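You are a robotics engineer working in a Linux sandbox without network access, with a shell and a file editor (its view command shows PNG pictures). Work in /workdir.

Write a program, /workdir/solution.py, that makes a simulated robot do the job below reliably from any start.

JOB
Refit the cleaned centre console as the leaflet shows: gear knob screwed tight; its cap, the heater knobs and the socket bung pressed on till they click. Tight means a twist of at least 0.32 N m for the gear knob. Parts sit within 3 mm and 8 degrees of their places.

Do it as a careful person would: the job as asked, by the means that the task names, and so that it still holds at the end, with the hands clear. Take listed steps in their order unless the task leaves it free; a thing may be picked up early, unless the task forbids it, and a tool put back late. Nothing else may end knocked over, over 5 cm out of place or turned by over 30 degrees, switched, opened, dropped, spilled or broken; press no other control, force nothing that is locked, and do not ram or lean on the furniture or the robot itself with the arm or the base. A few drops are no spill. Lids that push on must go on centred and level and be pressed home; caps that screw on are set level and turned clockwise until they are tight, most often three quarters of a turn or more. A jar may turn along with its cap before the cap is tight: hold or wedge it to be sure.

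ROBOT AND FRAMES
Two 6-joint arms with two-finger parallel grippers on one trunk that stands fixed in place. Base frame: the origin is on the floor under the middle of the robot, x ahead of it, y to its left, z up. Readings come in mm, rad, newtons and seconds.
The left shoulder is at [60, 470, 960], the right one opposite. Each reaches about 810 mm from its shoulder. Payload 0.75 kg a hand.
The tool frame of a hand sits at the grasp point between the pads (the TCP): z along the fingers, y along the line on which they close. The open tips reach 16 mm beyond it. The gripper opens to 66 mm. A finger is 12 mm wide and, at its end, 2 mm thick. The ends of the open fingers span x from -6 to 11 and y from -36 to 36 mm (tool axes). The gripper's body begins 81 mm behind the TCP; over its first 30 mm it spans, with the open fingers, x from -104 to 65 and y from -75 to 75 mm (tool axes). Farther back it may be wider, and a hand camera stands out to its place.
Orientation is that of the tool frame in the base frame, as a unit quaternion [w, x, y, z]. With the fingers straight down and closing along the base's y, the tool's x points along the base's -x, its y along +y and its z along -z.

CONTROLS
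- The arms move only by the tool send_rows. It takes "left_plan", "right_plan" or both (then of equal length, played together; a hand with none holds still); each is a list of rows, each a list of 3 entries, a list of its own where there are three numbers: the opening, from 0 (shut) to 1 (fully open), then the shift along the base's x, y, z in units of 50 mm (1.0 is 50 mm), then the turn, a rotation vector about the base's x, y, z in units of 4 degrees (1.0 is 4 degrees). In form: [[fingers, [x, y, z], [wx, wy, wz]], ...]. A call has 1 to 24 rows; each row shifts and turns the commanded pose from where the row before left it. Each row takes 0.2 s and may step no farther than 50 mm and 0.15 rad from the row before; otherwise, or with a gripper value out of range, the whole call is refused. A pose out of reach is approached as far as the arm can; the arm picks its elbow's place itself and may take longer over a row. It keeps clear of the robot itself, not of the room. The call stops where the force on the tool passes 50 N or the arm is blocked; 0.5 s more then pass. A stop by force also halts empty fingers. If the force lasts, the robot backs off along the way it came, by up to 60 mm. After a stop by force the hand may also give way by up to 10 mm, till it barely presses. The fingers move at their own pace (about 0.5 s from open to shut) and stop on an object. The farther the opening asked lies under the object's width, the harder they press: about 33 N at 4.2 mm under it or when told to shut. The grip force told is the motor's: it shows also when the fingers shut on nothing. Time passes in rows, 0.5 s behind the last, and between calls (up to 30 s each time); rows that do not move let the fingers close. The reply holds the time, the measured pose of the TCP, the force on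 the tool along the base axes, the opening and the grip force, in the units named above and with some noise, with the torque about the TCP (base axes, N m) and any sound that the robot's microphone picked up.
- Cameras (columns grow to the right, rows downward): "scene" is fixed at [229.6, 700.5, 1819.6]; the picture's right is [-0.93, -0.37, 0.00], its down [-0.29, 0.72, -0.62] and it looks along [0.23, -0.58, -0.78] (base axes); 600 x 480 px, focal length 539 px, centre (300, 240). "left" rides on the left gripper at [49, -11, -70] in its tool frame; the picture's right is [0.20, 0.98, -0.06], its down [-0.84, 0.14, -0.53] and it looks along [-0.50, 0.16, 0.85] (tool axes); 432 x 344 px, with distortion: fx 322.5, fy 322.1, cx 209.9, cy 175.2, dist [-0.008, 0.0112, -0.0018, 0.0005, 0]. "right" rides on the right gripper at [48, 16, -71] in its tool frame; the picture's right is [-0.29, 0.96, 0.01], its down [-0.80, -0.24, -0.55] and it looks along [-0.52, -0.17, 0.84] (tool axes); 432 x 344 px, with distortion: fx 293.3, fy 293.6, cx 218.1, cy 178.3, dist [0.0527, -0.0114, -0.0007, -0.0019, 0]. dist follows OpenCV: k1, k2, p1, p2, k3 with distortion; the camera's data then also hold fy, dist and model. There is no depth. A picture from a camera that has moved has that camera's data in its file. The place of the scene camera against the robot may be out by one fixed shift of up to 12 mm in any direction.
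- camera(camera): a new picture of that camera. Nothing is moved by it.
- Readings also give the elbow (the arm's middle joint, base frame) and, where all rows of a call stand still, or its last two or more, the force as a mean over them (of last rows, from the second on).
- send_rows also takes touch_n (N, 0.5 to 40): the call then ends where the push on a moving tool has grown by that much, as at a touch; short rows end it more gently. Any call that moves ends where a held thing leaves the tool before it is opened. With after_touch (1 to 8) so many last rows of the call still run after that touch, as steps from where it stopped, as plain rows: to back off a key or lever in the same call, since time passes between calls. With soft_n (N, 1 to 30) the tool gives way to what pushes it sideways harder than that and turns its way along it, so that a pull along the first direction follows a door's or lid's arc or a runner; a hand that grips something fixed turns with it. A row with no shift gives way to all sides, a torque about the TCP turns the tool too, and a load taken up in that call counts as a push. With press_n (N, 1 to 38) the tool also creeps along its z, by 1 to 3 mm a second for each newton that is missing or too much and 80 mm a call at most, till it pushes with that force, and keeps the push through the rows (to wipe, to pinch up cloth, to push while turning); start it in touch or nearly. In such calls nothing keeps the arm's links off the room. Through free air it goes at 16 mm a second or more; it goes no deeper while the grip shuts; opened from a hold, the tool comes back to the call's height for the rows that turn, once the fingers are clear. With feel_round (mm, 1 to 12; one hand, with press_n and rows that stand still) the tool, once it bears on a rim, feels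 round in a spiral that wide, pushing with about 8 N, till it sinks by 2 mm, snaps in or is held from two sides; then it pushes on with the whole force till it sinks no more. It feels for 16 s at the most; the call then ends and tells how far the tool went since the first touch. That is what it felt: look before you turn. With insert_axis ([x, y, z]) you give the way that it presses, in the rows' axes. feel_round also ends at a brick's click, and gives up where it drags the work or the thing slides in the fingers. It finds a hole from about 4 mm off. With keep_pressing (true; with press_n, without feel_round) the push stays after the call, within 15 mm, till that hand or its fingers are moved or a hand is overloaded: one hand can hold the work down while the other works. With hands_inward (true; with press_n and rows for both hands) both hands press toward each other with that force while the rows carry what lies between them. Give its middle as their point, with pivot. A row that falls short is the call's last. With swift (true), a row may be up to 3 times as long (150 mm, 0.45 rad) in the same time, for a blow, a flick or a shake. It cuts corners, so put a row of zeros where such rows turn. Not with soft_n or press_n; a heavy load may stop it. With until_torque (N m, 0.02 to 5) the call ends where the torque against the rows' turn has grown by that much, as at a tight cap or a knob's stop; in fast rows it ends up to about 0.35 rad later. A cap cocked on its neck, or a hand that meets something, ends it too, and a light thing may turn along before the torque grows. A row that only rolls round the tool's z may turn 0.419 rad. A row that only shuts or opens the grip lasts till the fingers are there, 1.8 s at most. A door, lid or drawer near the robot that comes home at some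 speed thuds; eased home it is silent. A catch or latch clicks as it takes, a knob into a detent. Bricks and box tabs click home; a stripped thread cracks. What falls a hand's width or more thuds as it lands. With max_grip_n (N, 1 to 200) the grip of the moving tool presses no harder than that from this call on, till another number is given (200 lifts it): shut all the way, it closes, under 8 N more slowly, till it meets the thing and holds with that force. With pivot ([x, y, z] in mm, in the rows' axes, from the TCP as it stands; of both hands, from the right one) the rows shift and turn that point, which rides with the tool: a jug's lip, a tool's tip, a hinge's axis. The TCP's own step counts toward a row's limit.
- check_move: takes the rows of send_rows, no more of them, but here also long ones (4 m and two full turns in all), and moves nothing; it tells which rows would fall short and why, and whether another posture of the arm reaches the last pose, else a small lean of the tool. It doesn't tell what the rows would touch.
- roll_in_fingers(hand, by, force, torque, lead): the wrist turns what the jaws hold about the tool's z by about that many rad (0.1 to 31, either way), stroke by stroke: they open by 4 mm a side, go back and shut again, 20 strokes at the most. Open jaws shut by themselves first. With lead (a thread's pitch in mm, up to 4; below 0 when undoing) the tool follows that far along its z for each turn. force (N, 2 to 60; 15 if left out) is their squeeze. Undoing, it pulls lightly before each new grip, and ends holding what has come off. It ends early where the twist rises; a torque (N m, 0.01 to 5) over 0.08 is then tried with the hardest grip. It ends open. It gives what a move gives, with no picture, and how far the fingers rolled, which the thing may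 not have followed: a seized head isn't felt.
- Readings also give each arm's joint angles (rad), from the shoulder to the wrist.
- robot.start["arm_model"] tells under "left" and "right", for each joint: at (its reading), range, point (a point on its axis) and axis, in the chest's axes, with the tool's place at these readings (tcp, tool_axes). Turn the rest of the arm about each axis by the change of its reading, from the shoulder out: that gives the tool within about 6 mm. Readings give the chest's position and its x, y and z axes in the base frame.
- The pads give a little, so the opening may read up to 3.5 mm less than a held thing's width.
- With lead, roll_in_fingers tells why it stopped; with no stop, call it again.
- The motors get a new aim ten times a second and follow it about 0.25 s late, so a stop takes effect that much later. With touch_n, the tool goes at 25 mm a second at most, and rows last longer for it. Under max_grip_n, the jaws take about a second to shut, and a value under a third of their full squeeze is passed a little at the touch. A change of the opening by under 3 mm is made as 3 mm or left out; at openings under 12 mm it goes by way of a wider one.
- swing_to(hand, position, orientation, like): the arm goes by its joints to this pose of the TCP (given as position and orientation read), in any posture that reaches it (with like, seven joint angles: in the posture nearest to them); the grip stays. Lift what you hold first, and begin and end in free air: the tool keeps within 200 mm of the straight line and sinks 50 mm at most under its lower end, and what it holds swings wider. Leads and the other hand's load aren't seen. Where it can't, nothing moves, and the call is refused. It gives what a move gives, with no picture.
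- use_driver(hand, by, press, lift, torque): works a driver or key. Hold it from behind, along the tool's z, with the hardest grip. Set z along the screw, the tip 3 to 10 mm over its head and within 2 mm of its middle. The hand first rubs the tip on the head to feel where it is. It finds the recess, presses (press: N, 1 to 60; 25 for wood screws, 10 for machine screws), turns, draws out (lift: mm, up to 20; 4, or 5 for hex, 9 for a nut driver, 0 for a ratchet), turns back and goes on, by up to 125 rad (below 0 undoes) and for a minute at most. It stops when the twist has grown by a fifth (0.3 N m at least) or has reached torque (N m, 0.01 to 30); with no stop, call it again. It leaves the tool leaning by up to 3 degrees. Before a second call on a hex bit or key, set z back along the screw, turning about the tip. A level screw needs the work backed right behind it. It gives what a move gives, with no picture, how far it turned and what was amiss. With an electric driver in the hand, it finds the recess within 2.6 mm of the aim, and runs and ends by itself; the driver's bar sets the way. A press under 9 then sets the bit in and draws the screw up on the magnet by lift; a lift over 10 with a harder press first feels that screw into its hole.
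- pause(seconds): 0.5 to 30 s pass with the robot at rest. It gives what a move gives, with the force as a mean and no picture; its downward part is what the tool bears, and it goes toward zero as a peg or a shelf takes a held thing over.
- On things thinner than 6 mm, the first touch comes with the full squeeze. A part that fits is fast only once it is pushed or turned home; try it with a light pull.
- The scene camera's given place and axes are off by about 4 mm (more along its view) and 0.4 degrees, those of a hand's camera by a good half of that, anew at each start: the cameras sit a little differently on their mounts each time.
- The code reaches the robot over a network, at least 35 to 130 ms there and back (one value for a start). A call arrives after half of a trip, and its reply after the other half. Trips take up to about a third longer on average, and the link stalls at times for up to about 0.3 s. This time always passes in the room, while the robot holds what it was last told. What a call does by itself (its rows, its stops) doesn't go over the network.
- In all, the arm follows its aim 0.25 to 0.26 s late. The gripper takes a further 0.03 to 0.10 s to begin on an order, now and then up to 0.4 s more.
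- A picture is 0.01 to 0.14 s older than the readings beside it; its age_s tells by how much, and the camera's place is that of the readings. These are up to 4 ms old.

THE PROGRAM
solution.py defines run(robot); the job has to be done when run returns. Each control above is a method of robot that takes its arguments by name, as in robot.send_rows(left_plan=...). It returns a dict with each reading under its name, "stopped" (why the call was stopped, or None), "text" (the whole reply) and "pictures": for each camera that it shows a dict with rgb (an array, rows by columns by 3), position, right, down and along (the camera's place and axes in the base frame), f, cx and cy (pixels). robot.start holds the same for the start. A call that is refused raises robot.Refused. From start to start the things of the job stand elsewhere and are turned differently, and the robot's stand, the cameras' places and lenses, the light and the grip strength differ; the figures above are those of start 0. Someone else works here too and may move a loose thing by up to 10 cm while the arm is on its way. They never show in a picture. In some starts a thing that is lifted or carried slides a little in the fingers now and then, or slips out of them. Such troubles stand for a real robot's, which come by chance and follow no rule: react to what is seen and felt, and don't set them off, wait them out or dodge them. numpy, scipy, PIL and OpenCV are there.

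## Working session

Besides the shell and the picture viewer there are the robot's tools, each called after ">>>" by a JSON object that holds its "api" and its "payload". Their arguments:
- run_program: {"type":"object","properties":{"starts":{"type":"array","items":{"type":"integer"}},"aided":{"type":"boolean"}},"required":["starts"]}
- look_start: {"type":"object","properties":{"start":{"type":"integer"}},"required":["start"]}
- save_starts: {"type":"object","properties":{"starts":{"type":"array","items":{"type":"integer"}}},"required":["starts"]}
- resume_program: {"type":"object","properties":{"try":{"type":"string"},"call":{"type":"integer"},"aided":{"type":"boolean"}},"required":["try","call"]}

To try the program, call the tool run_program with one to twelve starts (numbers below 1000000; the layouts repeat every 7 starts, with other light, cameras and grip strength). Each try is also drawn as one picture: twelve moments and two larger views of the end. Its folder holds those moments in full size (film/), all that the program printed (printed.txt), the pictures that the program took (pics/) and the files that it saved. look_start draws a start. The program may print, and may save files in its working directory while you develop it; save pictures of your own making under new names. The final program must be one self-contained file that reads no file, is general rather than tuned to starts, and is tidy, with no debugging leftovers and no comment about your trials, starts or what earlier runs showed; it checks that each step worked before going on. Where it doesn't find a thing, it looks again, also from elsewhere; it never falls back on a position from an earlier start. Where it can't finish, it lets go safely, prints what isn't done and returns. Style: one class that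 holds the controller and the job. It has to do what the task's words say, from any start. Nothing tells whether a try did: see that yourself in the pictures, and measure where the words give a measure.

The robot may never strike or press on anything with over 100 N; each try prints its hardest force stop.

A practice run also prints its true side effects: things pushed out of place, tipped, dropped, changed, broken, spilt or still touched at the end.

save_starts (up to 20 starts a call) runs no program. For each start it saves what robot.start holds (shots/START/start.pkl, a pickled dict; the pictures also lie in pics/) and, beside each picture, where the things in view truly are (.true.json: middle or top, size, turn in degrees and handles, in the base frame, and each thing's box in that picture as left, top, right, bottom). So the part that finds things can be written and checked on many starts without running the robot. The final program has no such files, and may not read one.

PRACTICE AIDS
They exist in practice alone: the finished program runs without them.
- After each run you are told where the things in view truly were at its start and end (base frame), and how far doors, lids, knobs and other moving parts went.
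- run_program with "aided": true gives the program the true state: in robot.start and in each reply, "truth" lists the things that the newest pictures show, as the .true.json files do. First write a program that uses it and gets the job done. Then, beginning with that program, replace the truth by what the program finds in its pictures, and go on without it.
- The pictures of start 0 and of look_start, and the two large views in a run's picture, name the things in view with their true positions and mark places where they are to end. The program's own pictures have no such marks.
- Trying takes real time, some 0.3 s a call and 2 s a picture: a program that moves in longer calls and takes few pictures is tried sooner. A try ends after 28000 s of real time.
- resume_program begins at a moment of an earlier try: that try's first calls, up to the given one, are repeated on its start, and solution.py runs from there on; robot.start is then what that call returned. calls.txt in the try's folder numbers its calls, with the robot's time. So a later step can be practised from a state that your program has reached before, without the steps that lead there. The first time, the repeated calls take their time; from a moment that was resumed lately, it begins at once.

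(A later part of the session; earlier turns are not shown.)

```bash
cd /workdir && cat src/c_vision.py
```

```text
# ---------------------------------------------------------------- pictures and edge fitting

def make_view(picture):
    """A picture freed of its lens's distortion, with its stated pose and a mask of the pixels that may be used."""
    left, _, right = np.linalg.svd(np.array([picture["right"], picture["down"], picture["along"]], float).T)
    pose = shift(*picture["position"])
    pose[:3, :3] = left @ right
    focal = np.array([picture["f"], picture.get("fy", picture["f"])], float)
    centre = np.array([picture["cx"], picture["cy"]], float) - 0.5
    matrix = np.array([[focal[0], 0, centre[0]], [0, focal[1], centre[1]], [0, 0, 1]])
    rgb = np.asarray(picture["rgb"], np.float32)
    source = cv2.initUndistortRectifyMap(matrix, np.array(picture.get("dist", np.zeros(5)), float), None, matrix,
                                         rgb.shape[1::-1], cv2.CV_32FC1)
    free = cv2.remap(np.ones(rgb.shape[:2], np.uint8), *source, cv2.INTER_NEAREST)
    rgb = np.clip(cv2.remap(rgb, *source, cv2.INTER_CUBIC, borderMode=cv2.BORDER_REPLICATE), 0, 255)
    return Record(rgb=rgb, soft=cv2.GaussianBlur(rgb, (0, 0), 0.7), stated=pose, pose=pose, focal=focal, centre=centre,
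                  free=cv2.erode(free, np.ones((5, 5)), borderValue=0), slopes={}, range=np.inf)


def project(view, points):
    """Pixels of points given in the camera's frame; those behind it land far outside."""
    return np.clip(points[..., :2] / np.maximum(points[..., 2:], 1e-3) * view.focal + view.centre, -2e4, 2e4)


def rays(view, pixels):
    """Unit lines of sight of pixels, in the camera's frame."""
    return unit(np.pad((np.array(pixels) - view.centre) / view.focal, ((0, 0), (0, 1)), constant_values=1))


def sample(image, pixels):
    """Values of an image between its pixels."""
    flat = np.asarray(pixels, np.float32).reshape(-1, 2)
    padded = np.zeros((-(-max(len(flat), 1) // 512) * 512, 2), np.float32)
    padded[:len(flat)] = flat
    values = cv2.remap(image, padded.reshape(-1, 512, 2), None, cv2.INTER_LINEAR, borderMode=cv2.BORDER_REPLICATE)
    return values.reshape(len(padded), -1)[:len(flat)].reshape(np.shape(pixels)[:-1] + image.shape[2:])


def cells(view, pixels):
    """Rows and columns of pixels; those outside the picture go to its border."""
    return tuple(np.clip(pixels[..., 1 - axis] + 0.5, 0, view.free.shape[axis] - 1).astype(int) for axis in (0, 1))


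def usable(view, pixels, free=None):
    """Which pixels lie in the picture and are not masked."""
    return (view.free if free is None else free)[cells(view, pixels)] > 0


def blot(view, mask, points, margin, value=0):
    """Paints the hull of points (camera frame), widened by a margin in pixels, into a mask."""
    points = points[points[:, 2] > 3]
    if len(points) > 2:
        hull = cv2.convexHull(np.rint(project(view, points)).astype(np.int32))
        cv2.fillConvexPoly(mask, hull, value)
        if margin >= 1:
            cv2.polylines(mask, [hull], True, value, int(2 * margin))


def edge_pixels(view, pose, edges):
    """Pixels and picture normals of edges: rows of point, tangent, bright side and weight."""
    points = carry(pose, edges[:, :3])
    pixels = project(view, points)
    along = unit(project(view, points + 0.05 * edges[:, 3:6] @ pose[:3, :3].T) - pixels)
    pixels[points[:, 2] < 10] = -1e4
    return pixels, np.column_stack([along[:, 1], -along[:, 0]])


def edge_candidates(view, pixels, normals, bright, reach):
    """Offsets along each normal of the three clearest steps in colour, and how clear they are (0 to 1)."""
    pitch = 0.5 if reach < 6 else 1.0
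    offsets = np.arange(-reach - 2 * pitch, reach + 2.1 * pitch, pitch)
    line = pixels[:, None] + offsets[:, None] * normals[:, None]
    side = 1.3 * normals[:, None, ::-1] * [1, -1]
    profile = (sample(view.soft, line) + sample(view.soft, line + side) + sample(view.soft, line - side)) / 3
    slope = (profile[:, 2:] - profile[:, :-2]) / (2 * pitch)
    size = np.sqrt((slope ** 2).mean(-1))
    size[slope.sum(-1) * bright[:, None] < 0] = 0
    before, middle, after = size[:, :-2], size[:, 1:-1], size[:, 2:]
    contrast = np.maximum(middle - 1.0, 0) / (profile[:, 2:-2].mean(-1) + 60)
    clear = np.where((middle >= before) & (middle > after), contrast / (contrast + 0.025), 0)
    where = offsets[2:-2] + pitch * np.clip(0.5 * (before - after) / np.minimum(before - 2 * middle + after, -1e-6), -1, 1)
    best = np.argsort(-clear, axis=1)[:, :3]
    return np.take_along_axis(where, best, 1), np.take_along_axis(clear, best, 1)


def fit_edges(view, outline, pose, covariance, reaches=(6, 3, 2), expected=None, free=None):
    """Moves a model (pose: in the camera's frame) onto the picture's edges.

    outline(eye) gives its edges as seen from a point. The covariance, in the model's frame, holds
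    it near the expected pose. Gives the pose, what the picture tells about it (info), how much of
    the outline was in view (seen) and the share of that which lies on edges (support).
    """
    expected = pose if expected is None else expected
    stiffness = np.linalg.inv(covariance + np.diag([1e-4] * 3 + [1e-8] * 3))
    result = Record(pose=pose, info=np.zeros((6, 6)), support=0.0, seen=0.0, count=0, strain=0.0)
    for reach in reaches:
        every = outline(inverse(pose)[:3, 3])
        pixels, normals = edge_pixels(view, pose, every)
        keep = usable(view, pixels, free)
        if keep.sum() < 8:
            return result
        edges, pixels, normals = every[keep], pixels[keep], normals[keep]
        where, clear = edge_candidates(view, pixels, normals, edges[:, 6], reach)
        rank = clear * (clear / np.maximum(clear[:, :1], 1e-6)) ** 2
        index = np.arange(len(edges))
        for width in np.maximum(reach * np.array([0.7, 0.45, 0.3, 0.2]), 0.6):
            points = carry(pose, edges[:, :3])
            misses = where - ((project(view, points) - pixels) * normals).sum(1)[:, None]
            votes = rank / (1 + (misses / width) ** 2) ** 2
            pick = votes.argmax(1)
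            miss, weight = misses[index, pick], votes[index, pick] * edges[:, 7] * 0.5
            across = normals * view.focal / points[:, 2:]
            pull = np.column_stack([across, -(across * points[:, :2]).sum(1) / points[:, 2]]) @ pose[:3, :3]
            jacobian = np.hstack([pull, np.cross(edges[:, :3], pull)])
            info = jacobian.T @ (jacobian * weight[:, None])
            away = as_step(inverse(expected) @ pose)
            pose = pose @ as_pose(np.linalg.solve(info + stiffness, jacobian.T @ (weight * miss) - stiffness @ away))
    on_edge = np.minimum(clear[index, pick] / 0.3, 1) * np.exp(-0.5 * (miss / 1.2) ** 2)
    return Record(pose=pose, info=info, support=np.average(on_edge, weights=edges[:, 7]),
                  seen=edges[:, 7].sum() / every[:, 7].sum(), count=on_edge.sum(),
                  strain=np.sqrt(away @ stiffness @ away), edges=edges, miss=miss, on_edge=on_edge)


def slope_maps(view, width):
    """For eight directions, how near each pixel is to an edge that gets brighter that way; then the same for either way."""
    if width not in view.slopes:
        dx, dy = (cv2.Sobel(view.soft, cv2.CV_32F, *order, scale=1 / 8) for order in ((1, 0), (0, 1)))
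        channel = (dx ** 2 + dy ** 2).argmax(-1)[..., None]
        size = np.sqrt((dx ** 2 + dy ** 2).mean(-1))
        angle = np.arctan2(np.take_along_axis(dy, channel, 2), np.take_along_axis(dx, channel, 2))[..., 0]
        contrast = np.maximum(size - 1.5, 0) / (view.soft.mean(-1) + 60)
        clear = contrast / (contrast + 0.02) * view.free
        disc = cv2.getStructuringElement(cv2.MORPH_ELLIPSE, (2 * width - 1,) * 2)
        maps = np.array([cv2.GaussianBlur(cv2.dilate(clear * np.maximum(np.cos(angle - k * np.pi / 4), 0) ** 4, disc),
                                          (0, 0), 0.5 * width) for k in range(8)], np.float32)
        either = np.maximum(maps, np.roll(maps, 4, 0))
        crossing = 0.5 * np.roll(either, 2, 0)
        view.slopes[width] = np.concatenate([maps - crossing, either - crossing])
    return view.slopes[width]


def match_edges(view, pixels, normals, edges, width, free=None):
    """For each row of pixels that the edges may have: how well they lie on the picture's, and how much of them is in view."""
    facing = normals * np.where(edges[:, 6:7] < 0, -1, 1)
    layer = np.rint(np.arctan2(facing[:, 1], facing[:, 0]) * 4 / np.pi).astype(int) % 8 + 8 * (edges[:, 6] == 0)
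    rows, columns = cells(view, pixels)
    shown, weight = (view.free if free is None else free)[rows, columns], edges[:, 7] / edges[:, 7].sum()
    return (slope_maps(view, width)[layer, rows, columns] * shown) @ weight, shown @ weight


def sweep(views, outline, rest, places, width):
    """How well a model matches the views at each of many places; rest is its pose at the origin."""
    total, seen = np.zeros((2, len(places)))
    tiles = places[:, 0] // 120 + 100 * (places[:, 1] // 120)
    for view, tile in itertools.product(views, np.unique(tiles)):
        inside = np.flatnonzero(tiles == tile)
        middle = places[inside].mean(0)
        pose, offsets = inverse(view.pose) @ shift(*middle) @ rest, (places[inside] - middle) @ view.pose[:3, :3]
        sharpness = min(view.focal[0] / norm(pose[:3, 3]), 1)
        if norm(pose[:3, 3]) < view.range and usable(view, project(view, pose[:3, 3] + offsets)).any():
            edges = outline(inverse(pose)[:3, 3])
            edges = edges[::1 + len(edges) // 90]
            pixels = project(view, carry(pose, edges[:, :3]) + offsets[:, None])
            match, shown = match_edges(view, pixels, edge_pixels(view, pose, edges)[1], edges, width)
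            total[inside] += sharpness * match
            seen[inside] += sharpness * shown
    return total / (seen + 0.15)


def best_places(views, outline, rests, places, width, count):
    """The few poses, well apart, at which a model matches the views best."""
    scores = np.array([sweep(views, outline, rest, places, width) for rest in rests])
    poses = []
    for _ in range(count):
        rest, place = np.unravel_index(scores.argmax(), scores.shape)
        poses.append(shift(*places[place]) @ rests[rest])
        scores[:, norm(places - places[place], axis=1) < 18] = -1
    return poses


def search_edges(view, outline, poses, radius, count=3, free=None):
    """Slides the outlines of some poses over the picture; gives the best few, swung about the camera to match."""
    width = 2 if radius < 25 else 3
    steps = np.arange(-(radius // width), radius // width + 1) * width
    shifts = np.array([s for s in itertools.product(steps, steps) if np.hypot(*s) <= radius], float)
    size = np.array(view.free.shape[::-1])
    found = []
    for pose in poses:
        edges = outline(inverse(pose)[:3, 3])
        pixels, normals = edge_pixels(view, pose, edges)
        near = np.flatnonzero(((pixels > -radius) & (pixels < size + radius)).all(1))
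        if len(near) < 8:
            continue
        near = near[::1 + len(near) // 250]
        match, shown = match_edges(view, pixels[near] + shifts[:, None], normals[near], edges[near], width, free)
        scores = match - 0.2 * shown
        middle = np.clip(np.median(pixels[near], axis=0), 0, size)
        for _ in range(count):
            best = scores.argmax()
            old, new = rays(view, [middle, middle + shifts[best]])
            found.append((scores[best], as_pose([0, 0, 0, *np.cross(old, new)]) @ pose))
            scores[norm(shifts - shifts[best], axis=1) < 3 * width] = -1
    return [pose for _, pose in sorted(found, key=lambda item: -item[0])[:count]]


def best_fit(view, outline, poses, covariance, radius, count=2, free=None):
    """The best fit within a radius (pixels) of some poses, of which the first is the expected one."""
    starts = search_edges(view, outline, poses, radius, count, free) or poses[:1]
    return max((fit_edges(view, outline, start, covariance, (8, 5, 3, 2), poses[0], free) for start in starts),
               key=lambda fit: fit.count * fit.support)


def settled(view, pose, height):
    """A pose moved along the line of sight to a height, and how much larger the thing is if it stands there."""
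    sight = pose[:3, 3] - view.pose[:3, 3]
    gain = (height - view.pose[2, 3]) / sight[2]
    return shift(*(gain - 1) * sight) @ pose, gain


def margins(view, places, masks):
    """For each mask, how many mm it reaches round each place; nought for those out of view."""
    points = carry(inverse(view.pose), places)
    where, size = cells(view, project(view, points)), points[:, 2] / view.focal[0] * (norm(points, axis=1) < view.range)
    return np.array([cv2.distanceTransform(mask * view.free, cv2.DIST_L2, 3)[where] * size for mask in masks])


def busy(views, places, radius):
    """Which places show in some view, and in all of these have crossing edges within a radius."""
    shown, plain = np.zeros((2, len(places)), bool)
    for view in views:
        free, *calm = margins(view, places, [True, *(slope_maps(view, 1)[8:12] < 0.2)])
        shown |= free > 0
        plain |= np.maximum(calm[:2], calm[2:]).min(0) > radius
    return shown & ~plain


def colour_order(colours):
    """The indices of six colours in the order white, red, orange, yellow, green, blue."""
    colours = np.array(colours)
    white = (colours.min(1) ** 2 / colours.max(1)).argmax()
    red, green, blue = (colours / colours[white]).T
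    hue = (np.arctan2(np.sqrt(3) * (green - blue), 2 * red - green - blue) + 60 * DEG) % (2 * np.pi)
    hue[white] = -1
    return np.argsort(hue)
```

```bash
cd /workdir && cat src/d_things.py src/e_arm.py
```

```text
# ---------------------------------------------------------------- the console and its parts
# Sizes are nominal; one common scale is measured at run time. A part's frame is at the middle of its
# foot. The console's is at the middle of its top face, with x from the heater end to the cup end.

DARK, MID, LIGHT = 0.1, 0.5, 0.8
CONSOLE_HALF = np.array([200.0, 80.0])
CONSOLE_HEIGHT = 45.0
LEVER_X, LEVER_TOP, THREAD_START = -35.0, 72.8, 68.6
HEATER_X, SPINDLE_Y, SPINDLE_TOP = -168.0, 50.0, 11.0
SWITCH_HOLES = [(x, y) for x in (-112.0, 42.0) for y in (42.0, 0.0, -42.0)]
CUP_HOLES = [(105.0, 38.0), (105.0, -38.0)]
COIN_X = 170.0
CHAMFER = 1.25
TIGHT = 0.5
COLOUR_NAMES = ("white", "red", "orange", "yellow", "green", "blue")


def make_kind(name, solids, widths, tips, sunk=0.0, entry=None, fit="loose", bite=4.0, hollow=False):
    """A kind of part.

    widths: where it is held, across x and y (one if it can be held from any side); tips: height of the
    fingertips; sunk: how much of it its seat hides; entry: how far above its seat it first meets the console;
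    fit: loose, click or screw; bite: how far behind the tips the fingers bear on it; hollow: it would squash
    in a grip, so the fingers spread inside it.
    """
    half = np.max([solid.core + solid.corners[:, 0].max() for solid in solids], axis=0)
    crown = solids[-1]
    top = crown.corners[:, 1].argmax()
    return Record(name=name, solids=solids, widths=widths, tips=tips, sunk=sunk, entry=entry or sunk, fit=fit, bite=bite,
                  hollow=hollow, half=half, height=crown.corners[top, 1], round=half[0] == half[1], shade=crown.shade[top],
                  face=swept(crown, crown.corners[[top]] - [2, 0])[0],
                  skin=np.vstack([swept(solid, solid.corners)[:, ::2].reshape(-1, 3) for solid in solids]))


SWITCH = make_kind("switch", [
    make_solid(10.9, 12.9, (0, CHAMFER, DARK), (0.1, CHAMFER, DARK), (0.1, 14.3, DARK), (0, 14.5, DARK)),
    make_solid(9, 11, (0, 14.5, MID), (1.6, 14.5, MID), (2, 15.2, MID), (2, 24.1, MID), (1.73, 25.1, MID), (1, 25.83, MID),
               (0.05, 26.1, MID), (0, 26.1, MID))],
    widths=(22, 26), tips=14.5, sunk=14)
BUNG = make_kind("socket bung", [
    make_solid(0, 0, (0, 0, MID), (9.5, 0, MID), (9.5, 15.4, DARK), (12, 15.4, DARK), (12, 27.9, DARK), (10, 30, DARK),
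               (7.6, 30, MID), (4.9, 30, DARK), (0, 30, DARK))],
    widths=(24,), tips=17, sunk=15.4, fit="click")
HEATER_KNOB = make_kind("heater knob", [
    make_solid(0, 0, (0, 0, DARK), (16.5, 0, DARK), (17, 14.8, LIGHT), (17, 18.1, DARK), (15.5, 20, DARK), (0, 20, DARK))],
    widths=(34,), tips=4, entry=SPINDLE_TOP, fit="click")
COIN_HOLDER = make_kind("coin holder", [
    make_solid(14, 47, (0, 0, 0.3), (3, 0, 0.3), (3, 28, 0.45), (0.6, 28, 0.3), (0.6, 1.5, 0.3), (0, 1.5, 0.3))],
    widths=(34, 100), tips=16.5, sunk=16)
CUP_LINER = make_kind("cup liner", [
    make_solid(0, 0, (0, 0, DARK), (28.9, 0, DARK), (29, 43.8, LIGHT), (29, 46.7, DARK), (28.6, 48, DARK), (26, 48, DARK),
               (26, 5, DARK), (25.5, 4, DARK), (24.5, 3.5, DARK), (0, 3.5, DARK))],
    widths=(52,), tips=37, sunk=36, bite=10, hollow=True)
GAITER = make_kind("gaiter", [
    make_solid(39, 35, (0, 0, MID), (2.9, 0, MID), (2.9, 8.5, LIGHT), (0, 8.5, LIGHT)),
    make_solid(0, 0, (0, 8.5, DARK), (34.8, 8.5, DARK), (30, 18.9, DARK), (20.5, 32.6, DARK), (12.8, 40.9, DARK),
               (12.8, 54, DARK), (5.8, 54, DARK), (5.8, 10, DARK), (0, 10, DARK))],
    widths=(25.6,), tips=42, sunk=6, entry=LEVER_TOP + 6)
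COLLAR = make_kind("collar", [
    make_solid(0, 0, (5.5, 0, MID), (14.8, 0, MID), (15, 9.8, LIGHT), (5.5, 9.8, DARK), (5.5, 0, DARK))],
    widths=(30,), tips=1.5, entry=LEVER_TOP - 48)
GEAR_KNOB = make_kind("gear knob", [
    make_solid(0, 0, (0, 0, DARK), (12.6, 0, DARK), (12.6, 10, DARK), (19.3, 17.2, DARK), (21.8, 24.9, DARK), (22, 34.1, DARK),
               (20.7, 40.1, DARK), (16.1, 46, DARK), (11.3, 46, DARK), (11.3, 39.3, DARK), (0, 39.3, DARK))],
    widths=(44,), tips=16, entry=LEVER_TOP - THREAD_START, fit="screw", bite=13)
KNOB_CAP = make_kind("knob cap", [
    make_solid(0, 0, (0, 0, MID), (10.8, 0, MID), (10.8, 5.8, MID), (15.5, 5.8, MID), (15.5, 13.3, LIGHT), (14.3, 15, LIGHT),
               (0, 15, LIGHT))],
    widths=(31,), tips=6.5, sunk=6, fit="click")
KINDS = (SWITCH, BUNG, HEATER_KNOB, COIN_HOLDER, CUP_LINER, GAITER, COLLAR, GEAR_KNOB, KNOB_CAP)

# The leaflet's steps in their order, each with its parts and their seats on the console.
STEPS = ([(SWITCH, x, y, -SWITCH.sunk) for x, y in SWITCH_HOLES[:3]],
         [(SWITCH, x, y, -SWITCH.sunk) for x, y in SWITCH_HOLES[3:]],
         [(BUNG, HEATER_X, 0, -BUNG.sunk)] + [(HEATER_KNOB, HEATER_X, y, 0) for y in (SPINDLE_Y, -SPINDLE_Y)],
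         [(CUP_LINER, x, y, -CUP_LINER.sunk) for x, y in CUP_HOLES] + [(COIN_HOLDER, COIN_X, 0, -COIN_HOLDER.sunk)],
         [(GAITER, LEVER_X, 0, -GAITER.sunk)],
         [(COLLAR, LEVER_X, 0, GAITER.height - GAITER.sunk)],
         [(GEAR_KNOB, LEVER_X, 0, THREAD_START)],
         [(KNOB_CAP, LEVER_X, 0, THREAD_START + GEAR_KNOB.height - KNOB_CAP.sunk)])

HOLE_EDGES = np.vstack([circle(HEATER_X, 0, 0, 10.3, 24, bright=-1), oblong(COIN_X, 0, 0, 17.75, 50.65, 1.5, 4, bright=-1),
                        oblong(LEVER_X, 0, 0, 43.1, 39.1, 1.5, 4, bright=-1, weight=0.5)]
                       + [oblong(x, y, 0, 11.55, 13.55, 1.5, 3, bright=-1) for x, y in SWITCH_HOLES]
                       + [circle(x, y, 0, 29.35, 48, bright=-1) for x, y in CUP_HOLES])
RIM_EDGES = oblong(0, 0, 0, *CONSOLE_HALF, 14, 5, weight=0.5)
DOT_EDGES = np.vstack([circle(HEATER_X + 21 * np.cos(angle), y + 21 * np.sin(angle), 0.2, 1.2, 4, weight=0.7)
                       for y in (-SPINDLE_Y, SPINDLE_Y) for angle in np.linspace(-25, 205, 8) * DEG])


def console_outline(eye):
    """The edges of the empty console that show from the eye."""
    holes, rim = HOLE_EDGES.copy(), RIM_EDGES.copy()
    near_side = slant(holes, eye)[:, None] > 1
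    holes[:, :3] += CHAMFER * np.where(near_side, outward(holes), -UP)
    rim[:, 6] = slant(rim, eye) > 0.1
    rows = [holes, rim, DOT_EDGES, rod_sides(LEVER_X, 0, 10, 70, 5, eye, weight=0.5)]
    for y in (-SPINDLE_Y, SPINDLE_Y):
        rows += [rod_sides(HEATER_X, y, 3, 10, 3.2, eye, weight=0.5), circle(HEATER_X, y, SPINDLE_TOP, 2.8, 10, bright=1, weight=0.5)]
    return np.vstack(rows)


def rigid(edges):
    return lambda eye: edges


def doubt_of(kind, covariance):
    """The covariance of a part's pose; the yaw of a round one cannot be seen and is left alone."""
    keep = np.array([1, 1, 1, 1, 1, not kind.round])
    return covariance * np.outer(keep, keep)


def scaled(outline, scale):
    return lambda eye: outline(eye / scale) * [scale, scale, scale, 1, 1, 1, 1, 1]


def part_outline(kind, scale, seated=False):
    def outline(eye):
        edges = solids_outline(kind.solids, eye)
        return edges[edges[:, 2] > kind.sunk + 1] if seated else edges
    return scaled(outline, scale)


# The leaflet is a board on a stand. Its frame is at the middle of its lower edge, with y up the sheet.
LEAFLET_HALF, LEAFLET_HEIGHT = 216.5, 311.0
LEAFLET_SLOPE = as_pose([0, 0, 0, 60 * DEG, 0, 0])
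PLAN_MIDDLE, PLAN_SCALE = np.array([126.8, 43.6]), 0.36
PLAN_SWITCHES = PLAN_MIDDLE + PLAN_SCALE * np.array(SWITCH_HOLES)
PLAN_RIM = oblong(*PLAN_MIDDLE, 0, *PLAN_SCALE * CONSOLE_HALF, 5, 4, bright=-1)
PLAN_EDGES = np.vstack([PLAN_RIM] + [oblong(x, y, 0, 3.9, 4.6, 1, bright=1, weight=0.5) for x, y in PLAN_SWITCHES])
LEAFLET_EDGES = np.vstack([PLAN_RIM, oblong(0, LEAFLET_HEIGHT / 2, 0, LEAFLET_HALF, LEAFLET_HEIGHT / 2, 0, 14, bright=1),
                           polygon([(-103, 42), (32, 10), (42, 59), (-94, 85)], 5, bright=-1),
                           polygon([(-208, 217), (-119, 198), (-113, 229), (-202, 246)], 5, bright=-1)])


# ---------------------------------------------------------------- the arms

SHOULDERS = {"left": np.array([60.0, 470.0, 960.0]), "right": np.array([60.0, -470.0, 960.0])}
BENCH_MIDDLE = np.array([530.0, 0.0, 740.0])  # only where the first search is centred
ELBOW_AHEAD, UPPER_ARM, FOREARM, HAND = 60.0, 300.0, 300.0, 199.8
LOWEST_ANGLES = np.array([-2.0, -1.2, 0.56, -1.6, 0.2, -2.9])
HIGHEST_ANGLES = np.array([2.0, 1.19, 2.7, 1.6, 2.1, 2.9])
JOINT_PLAY = np.array([4.5, 13.5, 7.5, 2.8, 2.5, 4.2]) / 1000
JOINT_STIFFNESS = np.array([300, 300, 300, 80, 80, 80]) * 1000.0
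ARM_WEIGHTS = (14.3, 4.9, 2.2)
FULL_GAP = 66.0


def arm_frames(hand, angles):
    """The poses of elbow, wrist and tool at these joint angles: waist, shoulder, elbow, forearm roll, wrist pitch and roll."""
    elbow = shift(*SHOULDERS[hand]) @ turn_z(angles[0]) @ turn_y(angles[1]) @ shift(ELBOW_AHEAD, 0, UPPER_ARM) @ turn_y(angles[2])
    wrist = elbow @ shift(z=FOREARM) @ turn_z(angles[3]) @ turn_y(angles[4]) @ turn_z(angles[5])
    return elbow, wrist, wrist @ shift(z=HAND)


def arm_pose(hand, angles):
    return arm_frames(hand, angles)[2]


def joint_give(angles, weights):
    """How far each joint gives under weights (N) that hang at the elbow, the wrist and the tool."""
    energy = [np.array(arm_frames("left", angles + 1e-4 * step))[:, 2, 3] @ weights for step in np.eye(7, 6)]
    return (energy[6] - energy[:6]) / 1e-4 / JOINT_STIFFNESS


def arm_angles(hand, pose):
    """The joint angles for a pose of the tool; out of reach, those of the stretched arm."""
    wrist = pose[:3, 3] - HAND * pose[:3, 2] - SHOULDERS[hand]
    upper, crank = np.hypot(ELBOW_AHEAD, UPPER_ARM), np.arctan2(ELBOW_AHEAD, UPPER_ARM)
    bend = np.arccos(np.clip((wrist @ wrist - upper ** 2 - FOREARM ** 2) / (2 * upper * FOREARM), -1, 1))
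    waist = np.arctan2(wrist[1], wrist[0])
    shoulder = (np.arctan2(norm(wrist[:2]), wrist[2]) - crank
                - np.arctan2(FOREARM * np.sin(bend), upper + FOREARM * np.cos(bend)))
    m = (turn_z(waist) @ turn_y(shoulder + bend + crank)).T @ pose
    return np.array([waist, shoulder, bend + crank, np.arctan2(m[1, 2], m[0, 2]), np.arccos(np.clip(m[2, 2], -1, 1)),
                     np.arctan2(m[2, 1], -m[2, 0])])


def true_pose(hand, angles, errors):
    """Where the tool truly is at read angles; errors: six of the joints, then a shift of the arm's base."""
    return shift(*errors[6:9]) @ arm_pose(hand, angles + errors[:6])


def leaning_tool(point, heading, lean):
    """The tool at a point, fingers down but leaning so that they point towards the heading; they close level."""
    return shift(*point) @ turn_z(heading) @ turn_y(-lean) @ FINGERS_DOWN


def bearing(hand, point):
    return np.arctan2(point[1] - SHOULDERS[hand][1], point[0] - SHOULDERS[hand][0])


def rows_between(first, second, opening):
    """Rows of allowed length that take the commanded pose from the first to the second."""
    travel = second[:3, 3] - first[:3, 3]
    turn = first[:3, :3] @ as_step(inverse(first) @ second)[3:]
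    count = int(max(norm(travel) / 48, norm(turn) / 0.145)) + 1
    return [[float(opening), (travel / (50 * count)).tolist(), (turn / (4 * DEG * count)).tolist()]] * count


def gripper_balls(gap):
    """Balls (middle and radius, in the tool's frame) that stand for the fingers, the camera and the gripper's body."""
    back = np.array([0, 4, 9, 15, 22, 30, 40, 52, 66, 82.0])
    fingers = [np.column_stack([x, side * (gap / 2 + y), 16 - back, 0 * back]) for side in (-1, 1)
               for x in (-1.8 - 0.36 * back, np.minimum(8.1 + 0.21 * back, 26)) for y in (0.1 * back, 2 + 0.44 * back)]
    camera = [(x, y, -73, 10) for x in (40, 55) for y in (-24, -8, 8, 24)]
    body = [(x, y, z, 12) for x in np.linspace(-93, 54, 10) for y in np.linspace(-64, 64, 9) for z in (-92, -112, -132)
            if z == -92 or x in (-93, 54) or abs(y) == 64]
    return np.vstack(fingers + [camera, body])


def block(pose, half, top, corner=0.0):
    """An upright obstacle: a rounded rectangle up to a height."""
    return np.array([*pose[:2, 3], yaw_of(pose), half[0] - corner, half[1] - corner, corner, top])


def block_distances(blocks, points):
    """How far each point is from the nearest block."""
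    x, y, yaw, half_x, half_y, corner, top = np.array(blocks).T[:, :, None]
    dx, dy = points[:, 0] - x, points[:, 1] - y
    along = np.abs(dx * np.cos(yaw) + dy * np.sin(yaw)) - half_x
    across = np.abs(dy * np.cos(yaw) - dx * np.sin(yaw)) - half_y
    aside = np.hypot(np.maximum(along, 0), np.maximum(across, 0)) + np.minimum(np.maximum(along, across), 0) - corner
    above = points[:, 2] - top
    return (np.hypot(np.maximum(aside, 0), np.maximum(above, 0)) + np.minimum(np.maximum(aside, above), 0)).min(0)


# ---------------------------------------------------------------- self-calibration
# The estimate holds, for each arm, nine errors (see true_pose) and six of its camera's mount, then
# the console's x, y, z and yaw and the scale of all things.

ARM_ERRORS = {"left": slice(0, 9), "right": slice(15, 24)}
MOUNT_ERRORS = {"left": slice(9, 15), "right": slice(24, 30)}
ARM_DOUBT = [0.8 * DEG, 0.45 * DEG, 0.45 * DEG, 3 * DEG, 2 * DEG, 3.5 * DEG, 5, 5, 4, 2.5, 2.5, 2.5] + [0.25 * DEG] * 3
FIRST_DOUBT = np.array(2 * ARM_DOUBT + [25, 25, 25, 3 * DEG, 0.06])


def console_pose(estimate):
    return shift(*estimate[30:33]) @ turn_z(estimate[33])


def foreseen(sighting, estimate):
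    """The pose in which a hand's camera should see its fingers or the console, at the size it was sought."""
    camera = as_pose(estimate[MOUNT_ERRORS[sighting.hand]]) @ sighting.mount
    if sighting.angles is None:
        return inverse(camera)
    pose = inverse(true_pose(sighting.hand, sighting.angles, estimate[ARM_ERRORS[sighting.hand]]) @ camera) @ console_pose(estimate)
    pose[:3, 3] *= sighting.scale / estimate[34]
    return pose


def linearised(sighting, estimate):
    """How far a sighting is from what is foreseen, and how the latter follows the estimate."""
    back = inverse(foreseen(sighting, estimate))
    jacobian = np.zeros((6, len(estimate)))
    for index in np.r_[ARM_ERRORS[sighting.hand], MOUNT_ERRORS[sighting.hand], 30:35]:
        nudged = estimate.copy()
        nudged[index] += 1e-5
        jacobian[:, index] = as_step(back @ foreseen(sighting, nudged)) / 1e-5
    return as_step(back @ sighting.pose), jacobian


def updated(estimate, doubt, sighting, about):
    """One step of a Kalman filter, linearised about a given estimate."""
    miss, jacobian = linearised(sighting, about)
    doubt = doubt + np.diag([0] * 30 + [1, 1, 0, 1 / 150, 0]) ** 2 * sighting.slide ** 2
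    gain = np.linalg.solve(jacobian @ doubt @ jacobian.T + sighting.noise, jacobian @ doubt).T
    keep = np.eye(len(estimate)) - gain @ jacobian
    return estimate + gain @ (miss - jacobian @ (estimate - about)), keep @ doubt @ keep.T + gain @ sighting.noise @ gain.T
```

```bash
cd /workdir && cat src/k_control.py src/l_look.py
```

```text
# ---------------------------------------------------------------- the controller and the job

class ConsoleFitter:
    """Drives both arms and refits the console."""

    def __init__(self, robot):
        self.robot = robot
        self.readings = dict(robot.start)
        self.first_estimate = np.array([0.0] * 30 + [0, 0, 0, 0, 1])
        self.estimate, self.doubt = self.first_estimate.copy(), np.diag(FIRST_DOUBT ** 2)
        self.sightings = []
        self.sounds = ""
        self.parts = []
        self.fixtures = []
        self.screens = []
        self.ground = np.empty((0, 3))
        self.arms = {}
        for hand in SHOULDERS:
            mount = inverse(self.read_pose(hand)) @ make_view(robot.start["pictures"][hand]).stated
            command = arm_pose(hand, self.angles(hand) - joint_give(self.angles(hand), ARM_WEIGHTS))
            self.arms[hand] = Record(command=command, lead=np.zeros(6), heading=np.zeros(6), gap=FULL_GAP,
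                                     mount=mount, part=None, hold=None, grip=None, parked=False, greys=[])

    # ------------------------------------------------------------ what is known

    @property
    def scale(self):
        return self.estimate[34]

    @property
    def table(self):
        return self.estimate[32] - CONSOLE_HEIGHT * self.scale

    def on_console(self, x=0.0, y=0.0, z=0.0):
        return console_pose(self.estimate) @ shift(x * self.scale, y * self.scale, z * self.scale)

    def read_pose(self, hand):
        pose = shift(*self.readings[hand + "_position"])
        pose[:3, :3] = Rotation.from_quat(np.roll(self.readings[hand + "_orientation"], -1)).as_matrix()
        return pose

    def angles(self, hand):
        return arm_angles(hand, self.read_pose(hand))

    def gap(self, hand):
        return self.readings[hand + "_finger_gap"]

    def tool(self, hand, angles=None):
        """The tool's true pose, now or at these read angles."""
        return true_pose(hand, self.angles(hand) if angles is None else angles, self.estimate[ARM_ERRORS[hand]])

    def angles_for(self, hand, pose):
        """The angles that are read when the tool truly is at this pose."""
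        errors = self.estimate[ARM_ERRORS[hand]]
        return arm_angles(hand, shift(*-errors[6:]) @ pose) - errors[:6]

    def mount(self, hand):
        return as_pose(self.estimate[MOUNT_ERRORS[hand]]) @ self.arms[hand].mount

    def reaches(self, hand, pose):
        angles = self.angles_for(hand, pose)
        return bool(np.all((angles > LOWEST_ANGLES) & (angles < HIGHEST_ANGLES)))

    def skin(self, part, pose=None):
        return carry(part.pose if pose is None else pose, part.kind.skin * self.scale)

    def obstacles(self, ignored=()):
        """Blocks for everything that stands on the table."""
        lever = self.on_console(LEVER_X, 0, LEVER_TOP)
        blocks = self.fixtures + [block(self.on_console(), CONSOLE_HALF * self.scale, self.estimate[32], 12),
                                  block(lever, (6, 6), lever[2, 3], 6)]
        for y in (-SPINDLE_Y, SPINDLE_Y):
            spindle = self.on_console(HEATER_X, y, SPINDLE_TOP)
            blocks.append(block(spindle, (4, 4), spindle[2, 3], 4))
        for part in self.parts:
            if part not in (*ignored, *(arm.part for arm in self.arms.values())) and not part.lost:
                half = part.kind.half * self.scale
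                blocks.append(block(part.pose, half, self.skin(part)[:, 2].max(), half[0] * part.kind.round))
        return blocks

    def room(self, pose, balls, blocks):
        """The least distance of balls that ride on the tool from the blocks."""
        return (block_distances(blocks, carry(pose, balls[:, :3])) - balls[:, 3]).min()

    # ------------------------------------------------------------ moving

    def send(self, hand, commands, **options):
        """Takes the commanded pose through these poses; tells whether all rows ran."""
        arm, rows = self.arms[hand], []
        for command in commands:
            rows += rows_between(arm.command, command, arm.gap / FULL_GAP)
            arm.command = command
        arm.parked = False
        for first in range(0, len(rows), 24):
            reply = self.robot.send_rows(**{hand + "_plan": rows[first:first + 24]}, **options)
            self.readings.update(reply)
            self.sounds += reply.get("heard", "")
            if reply["stopped"]:
                arm.command, arm.lead = self.read_pose(hand), np.zeros(6)
                return False
        return True

    def follow(self, hand, path, learn=0.7, press=0.0, **options):
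        """Goes through joint angles, leading each joint by its sag, its friction and the rest learnt so far."""
        arm, commands = self.arms[hand], []
        start = last = self.angles(hand)
        for angles in path:
            moves = np.abs(angles - last) > 0.0006
            arm.heading = np.where(moves, np.sign(angles - last), arm.heading)
            last = np.where(moves, angles, last)
            commands.append(arm_pose(hand, angles - joint_give(angles, ARM_WEIGHTS - press * UP) + JOINT_PLAY * arm.heading + arm.lead))
        done = self.send(hand, commands, **options)
        if done:
            arm.lead = np.clip(arm.lead + learn * (path[-1] - self.angles(hand)) * (last != start), -0.06, 0.06)
        return done

    def glide(self, hand, goal, pace=10.0, **options):
        """Goes straight to a pose, by so many mm a row."""
        start = self.tool(hand)
        step = as_step(inverse(start) @ goal)
        count = int(max(norm(step[:3]), 200 * norm(step[3:])) / pace) + 1
        return self.follow(hand, [self.angles_for(hand, blend(start, goal, (n + 1) / count)) for n in range(count)], **options)

    def miss(self, hand, goal, way, point=(0, 0, 12)):
        """How far a point that rides on the tool still has to go along a way, and how far it is to the side."""
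        offset = carry(self.tool(hand), point) - carry(goal, point)
        return -offset @ way, offset - (offset @ way) * way

    def swung(self, hand, way, aside):
        """The commanded pose moved across a way by the wrist alone, whose joints stick least."""
        x, y, _ = np.linalg.solve(np.column_stack([self.tool(hand)[:3, :2], way]), aside) / HAND
        return self.arms[hand].command @ shift(z=-HAND) @ as_pose([0, 0, 0, -y, x, 0]) @ shift(z=HAND)

    def nudge(self, hand, way, length, aside=(0, 0, 0)):
        return self.send(hand, [shift(*way * length) @ self.swung(hand, way, aside)])

    def creep(self, hand, goal, way, point=(0, 0, 12), within=0.8):
        """Goes the last millimetres to a pose in small, corrected steps; tells whether it got there."""
        spare = self.miss(hand, goal, way, point)[0] + 9
        for _ in range(12):
            ahead, aside = self.miss(hand, goal, way, point)
            if spare < 0 or ahead < 1.2 and norm(aside) < within or ahead < -2.5:
                break
            length = np.clip(0.6 * ahead, 1.5, 6) if ahead > 1.2 else 0
            spare -= length
            if not self.nudge(hand, way, length, -0.6 * aside * (norm(aside) > 0.4)):
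                return False
        return self.miss(hand, goal, way, point)[0] < 3

    def lean_on(self, hand, rest, force):
        """Presses down with about this force, from a commanded pose at which the tool just touches."""
        return self.send(hand, [arm_pose(hand, arm_angles(hand, rest) + joint_give(self.angles(hand), (0, 0, force)))] * 2)

    def raised(self, hand, pose, height):
        """The pose lifted to a height, and drawn towards the shoulder as far as the arm's reach needs."""
        pose = shift(z=max(height - pose[2, 3], 0)) @ pose
        inward = shift(*3 * unit((SHOULDERS[hand] - pose[:3, 3])[:2]))
        for _ in range(80):
            if self.angles_for(hand, pose)[2] > LOWEST_ANGLES[2] - 0.03:
                break
            pose = inward @ pose
        return pose

    def travel(self, hand, goal):
        """Goes to a pose by the lowest way that keeps well clear of everything."""
        for other, arm in self.arms.items():
            if other != hand and not arm.parked:
                self.park(other)
        return self.hop(hand, goal)

    def hop(self, hand, goal):
        arm, start = self.arms[hand], self.tool(hand)
        balls = gripper_balls(max(arm.gap, self.gap(hand)))
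        if arm.part:
            balls = np.vstack([balls, np.pad(self.skin(arm.part, arm.hold), ((0, 0), (0, 1)))])
        blocks = self.obstacles() + [block(np.eye(4), (2000, 2000), self.table)]
        ends = [(pose[:3, 3], self.room(pose, balls, blocks) - 4) for pose in (start, goal)]
        for height in min(start[2, 3], goal[2, 3]) + np.arange(0, 226, 25):
            stops = [self.angles_for(hand, pose) for pose in
                     (start, self.raised(hand, start, height), self.raised(hand, goal, height), goal)]
            path = []
            for first, second in zip(stops, stops[1:]):
                step = as_step(inverse(self.tool(hand, first)) @ self.tool(hand, second))
                count = int(max(norm(step[:3]) / 28, norm(step[3:]) / 0.1) + 1.5)
                path += [first + (second - first) * np.sin(np.pi / 2 * (n + 1) / count) ** 2 for n in range(count)]
            if all(self.room(pose, balls, blocks) > min(25, *(room + 0.15 * norm(pose[:3, 3] - end) for end, room in ends))
                   for pose in (self.tool(hand, angles) for angles in path)):
                break
        return self.follow(hand, path, learn=0.5)

    def park(self, hand):
        """Takes an arm out of the other's way and out of the scene camera's view."""
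        point = SHOULDERS[hand] * [1, 1.2, 1] + [250, 0, 70]
        self.hop(hand, leaning_tool(point, 0, 0))
        self.arms[hand].parked = True

    def set_gap(self, hand, gap, **options):
        arm = self.arms[hand]
        arm.gap = float(np.clip(gap, 0, FULL_GAP))
        self.send(hand, [arm.command] * 3, **options)

    # ------------------------------------------------------------ looking

    def look(self, hand):
        """A picture from a hand's camera, placed in the room, with the fingers masked."""
        view = make_view(self.robot.camera(camera=hand)["pictures"][hand])
        view.hand, view.angles, view.gap = hand, self.angles(hand), self.gap(hand)
        view.pose = self.tool(hand) @ self.mount(hand)
        if not self.arms[hand].part and sum(s.hand == hand and s.angles is None for s in self.sightings) < 6:
            self.sight_fingers(view)
        for hull in finger_hulls(view.gap):
            blot(view, view.free, carry(inverse(self.mount(hand)), hull), 4)
        return view

    def hidden(self, view, parts):
        """The view's mask less these parts."""
        free = view.free.copy()
        for part in parts:
            if not part.lost:
                blot(view, free, carry(inverse(view.pose), self.skin(part)), 4)
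        return free

    def learn(self, view, sighting):
        """Takes a sighting into the estimate; while there are few, all are gone through anew."""
        self.sightings.append(sighting)
        if sum(s.hand == view.hand for s in self.sightings) > 12:
            self.estimate, self.doubt = updated(self.estimate, self.doubt, sighting, self.estimate)
        else:
            for _ in range(2):
                about, self.estimate, self.doubt = self.estimate, self.first_estimate, np.diag(FIRST_DOUBT ** 2)
                for earlier in self.sightings:
                    self.estimate, self.doubt = updated(self.estimate, self.doubt, earlier, about)
        view.pose = self.tool(view.hand, view.angles) @ self.mount(view.hand)
        for part in self.parts:
            if part.fitted:
                part.pose = self.on_console(*part.seat)

    def sight_fingers(self, view):
        """Measures where the camera sits from the outline of the fingers."""
        edges, expected = finger_outline(view.gap), inverse(self.mount(view.hand))
        fit = best_fit(view, lambda eye: edges, [expected], spread(3, 3, 3, 0.3, 0.3, 0.3), 24)
        if fit.support > 0.6:
            noise = np.linalg.inv(fit.info + np.linalg.inv(spread(9, 9, 9, 1, 1, 1))) + spread(0.15, 0.15, 0.3, 0.1, 0.1, 0.1)
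            self.learn(view, Record(hand=view.hand, angles=None, mount=self.arms[view.hand].mount, pose=fit.pose,
                                    noise=noise, slide=0))

    def console_edges(self, view):
        """The edges of the console and of the parts fitted so far that should show in a view."""
        expected = inverse(view.pose) @ self.on_console()
        eye = inverse(expected)[:3, 3]
        edges = scaled(console_outline, self.scale)(eye)
        pixels = project(view, carry(expected, edges[:, :3]))
        rows = [edges[usable(view, pixels, self.hidden(view, self.parts)) | ~usable(view, pixels)]]
        for part in self.parts:
            if part.fitted:
                foot = np.array(part.seat) * self.scale
                rows.append(part_outline(part.kind, self.scale, True)(eye - foot) * ([1] * 7 + [0.3]) + np.pad(foot, (0, 5)))
        return np.vstack(rows)

    def sight_console(self, view):
        """Measures the console in a hand's picture, which calibrates that arm; tells whether it was seen."""
        expected = inverse(view.pose) @ self.on_console()
        sighting = Record(hand=view.hand, angles=view.angles, mount=self.arms[view.hand].mount, pose=expected,
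                          scale=self.scale, slide=0.05)
        from_tool = adjoint(inverse(self.mount(view.hand) @ expected))
        flex = from_tool @ spread(0.3, 0.3, 0.3, 0.12, 0.12, 0.12) @ from_tool.T
        jacobian = linearised(sighting, self.estimate)[1]
        doubt = jacobian @ self.doubt @ jacobian.T + flex
        outline, free = rigid(self.console_edges(view)), self.hidden(view, [part for part in self.parts if not part.fitted])
        loose = 9 * doubt + spread(3, 3, 3, 1, 1, 1)
        slides = [expected @ shift(x, y) for x, y in itertools.product((0, -3, 3), repeat=2)]
        fit = max((fit_edges(view, outline, pose, loose, expected=expected, free=free) for pose in slides), key=lambda f: f.count)
        if fit.support < 0.7:
            poses = [turn_z(roll * DEG) @ shift(z=depth) @ expected for roll in (0, -4, 4, -8, 8) for depth in (0, -12, 12, -25, 25)]
            fit = max(fit, best_fit(view, outline, poses, loose + spread(9, 9, 0, 0, 0, 3), 80, 5, free), key=lambda f: f.count)
        if fit.support < 0.55 or fit.count < 50:
            return False
        sighting.pose, sighting.noise = fit.pose, np.linalg.inv(fit.info + np.linalg.inv(100 * loose)) + flex
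        miss = as_step(inverse(expected) @ fit.pose)
        if miss @ np.linalg.solve(doubt + sighting.noise, miss) > 25:
            sighting.slide = 5.0
        self.learn(view, sighting)
        top = project(view, carry(fit.pose, RIM_EDGES[:, :3] * [0.98, 0.93, 0] * self.scale))
        self.arms[view.hand].greys += sample(view.soft, top[usable(view, top, free)][::4]).tolist()
        return True

    def grey(self, hand):
        """The console's colour as a hand's camera shows it."""
        return np.median(self.arms[hand].greys, axis=0)

    def colour(self, view, kind, pose):
        """The colour of a part's top (pose: in the camera's frame), with the console's grey as one."""
        pixels = project(view, carry(pose, kind.face * self.scale))
        shown = usable(view, pixels)
        return np.median(sample(view.rgb, pixels[shown | ~shown.any()]), axis=0) / self.grey(view.hand)

    def looks_like(self, part, colour):
        """Whether a colour suits a part."""
        if part.kind is SWITCH:
            known = [other for other in self.parts if other.kind is SWITCH and other.colour is not None]
            return colour.max() > 0.75 and (part.colour is None or part is min(known, key=lambda other: norm(unit(other.colour) - unit(colour))))
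        return {DARK: colour.mean() < 0.8, LIGHT: colour.mean() > 0.65}.get(part.kind.shade, True)

    def clashes(self, part, pose):
        """Whether another part is known to stand there."""
        return any(norm(other.pose[:2, 3] - pose[:2, 3]) < 0.8 * self.scale * (part.kind.half.min() + other.kind.half.min())
                   for other in self.parts if other is not part and not other.lost and not other.fitted)

    def measure(self, view, part, doubt, radius, poses=None):
        """Fits a part near where it is thought to be; tells whether it is there."""
        poses = [inverse(view.pose) @ pose for pose in poses or [part.pose]]
        fit = best_fit(view, part_outline(part.kind, self.scale), poses, doubt_of(part.kind, doubt), radius, 3)
        if fit.support < 0.5 or fit.seen < 0.35 or self.clashes(part, view.pose @ fit.pose):
            return False
        if not self.looks_like(part, self.colour(view, part.kind, fit.pose)):
            return False
        part.pose = view.pose @ fit.pose
        return True

    def holds(self, hand):
        return abs(self.gap(hand) - self.arms[hand].grip.held) < 5

    def check_hold(self, hand):
        """Measures how the part sits in the fingers; gives the picture, or nothing if the part is gone."""
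        arm, view = self.arms[hand], self.look(hand)
        kind, expected = arm.part.kind, inverse(self.mount(hand)) @ arm.hold
        outline, turn = part_outline(kind, self.scale), adjoint(inverse(arm.hold) @ inverse(arm.grip.pose) @ arm.grip.contact)
        fit = fit_edges(view, outline, expected, doubt_of(kind, turn @ spread(0.5, 0.4, 0.6, 0.5, 0.8, 0.6) @ turn.T))
        slid = best_fit(view, outline, [expected], doubt_of(kind, turn @ spread(3, 0.6, 5, 1, 8, 2) @ turn.T), 30)
        if slid.support > fit.support + 0.1:
            fit = slid
        if fit.support < 0.35 or not self.holds(hand):
            return None
        arm.hold = self.mount(hand) @ fit.pose
        arm.part.pose = self.tool(hand) @ arm.hold
        return view
```

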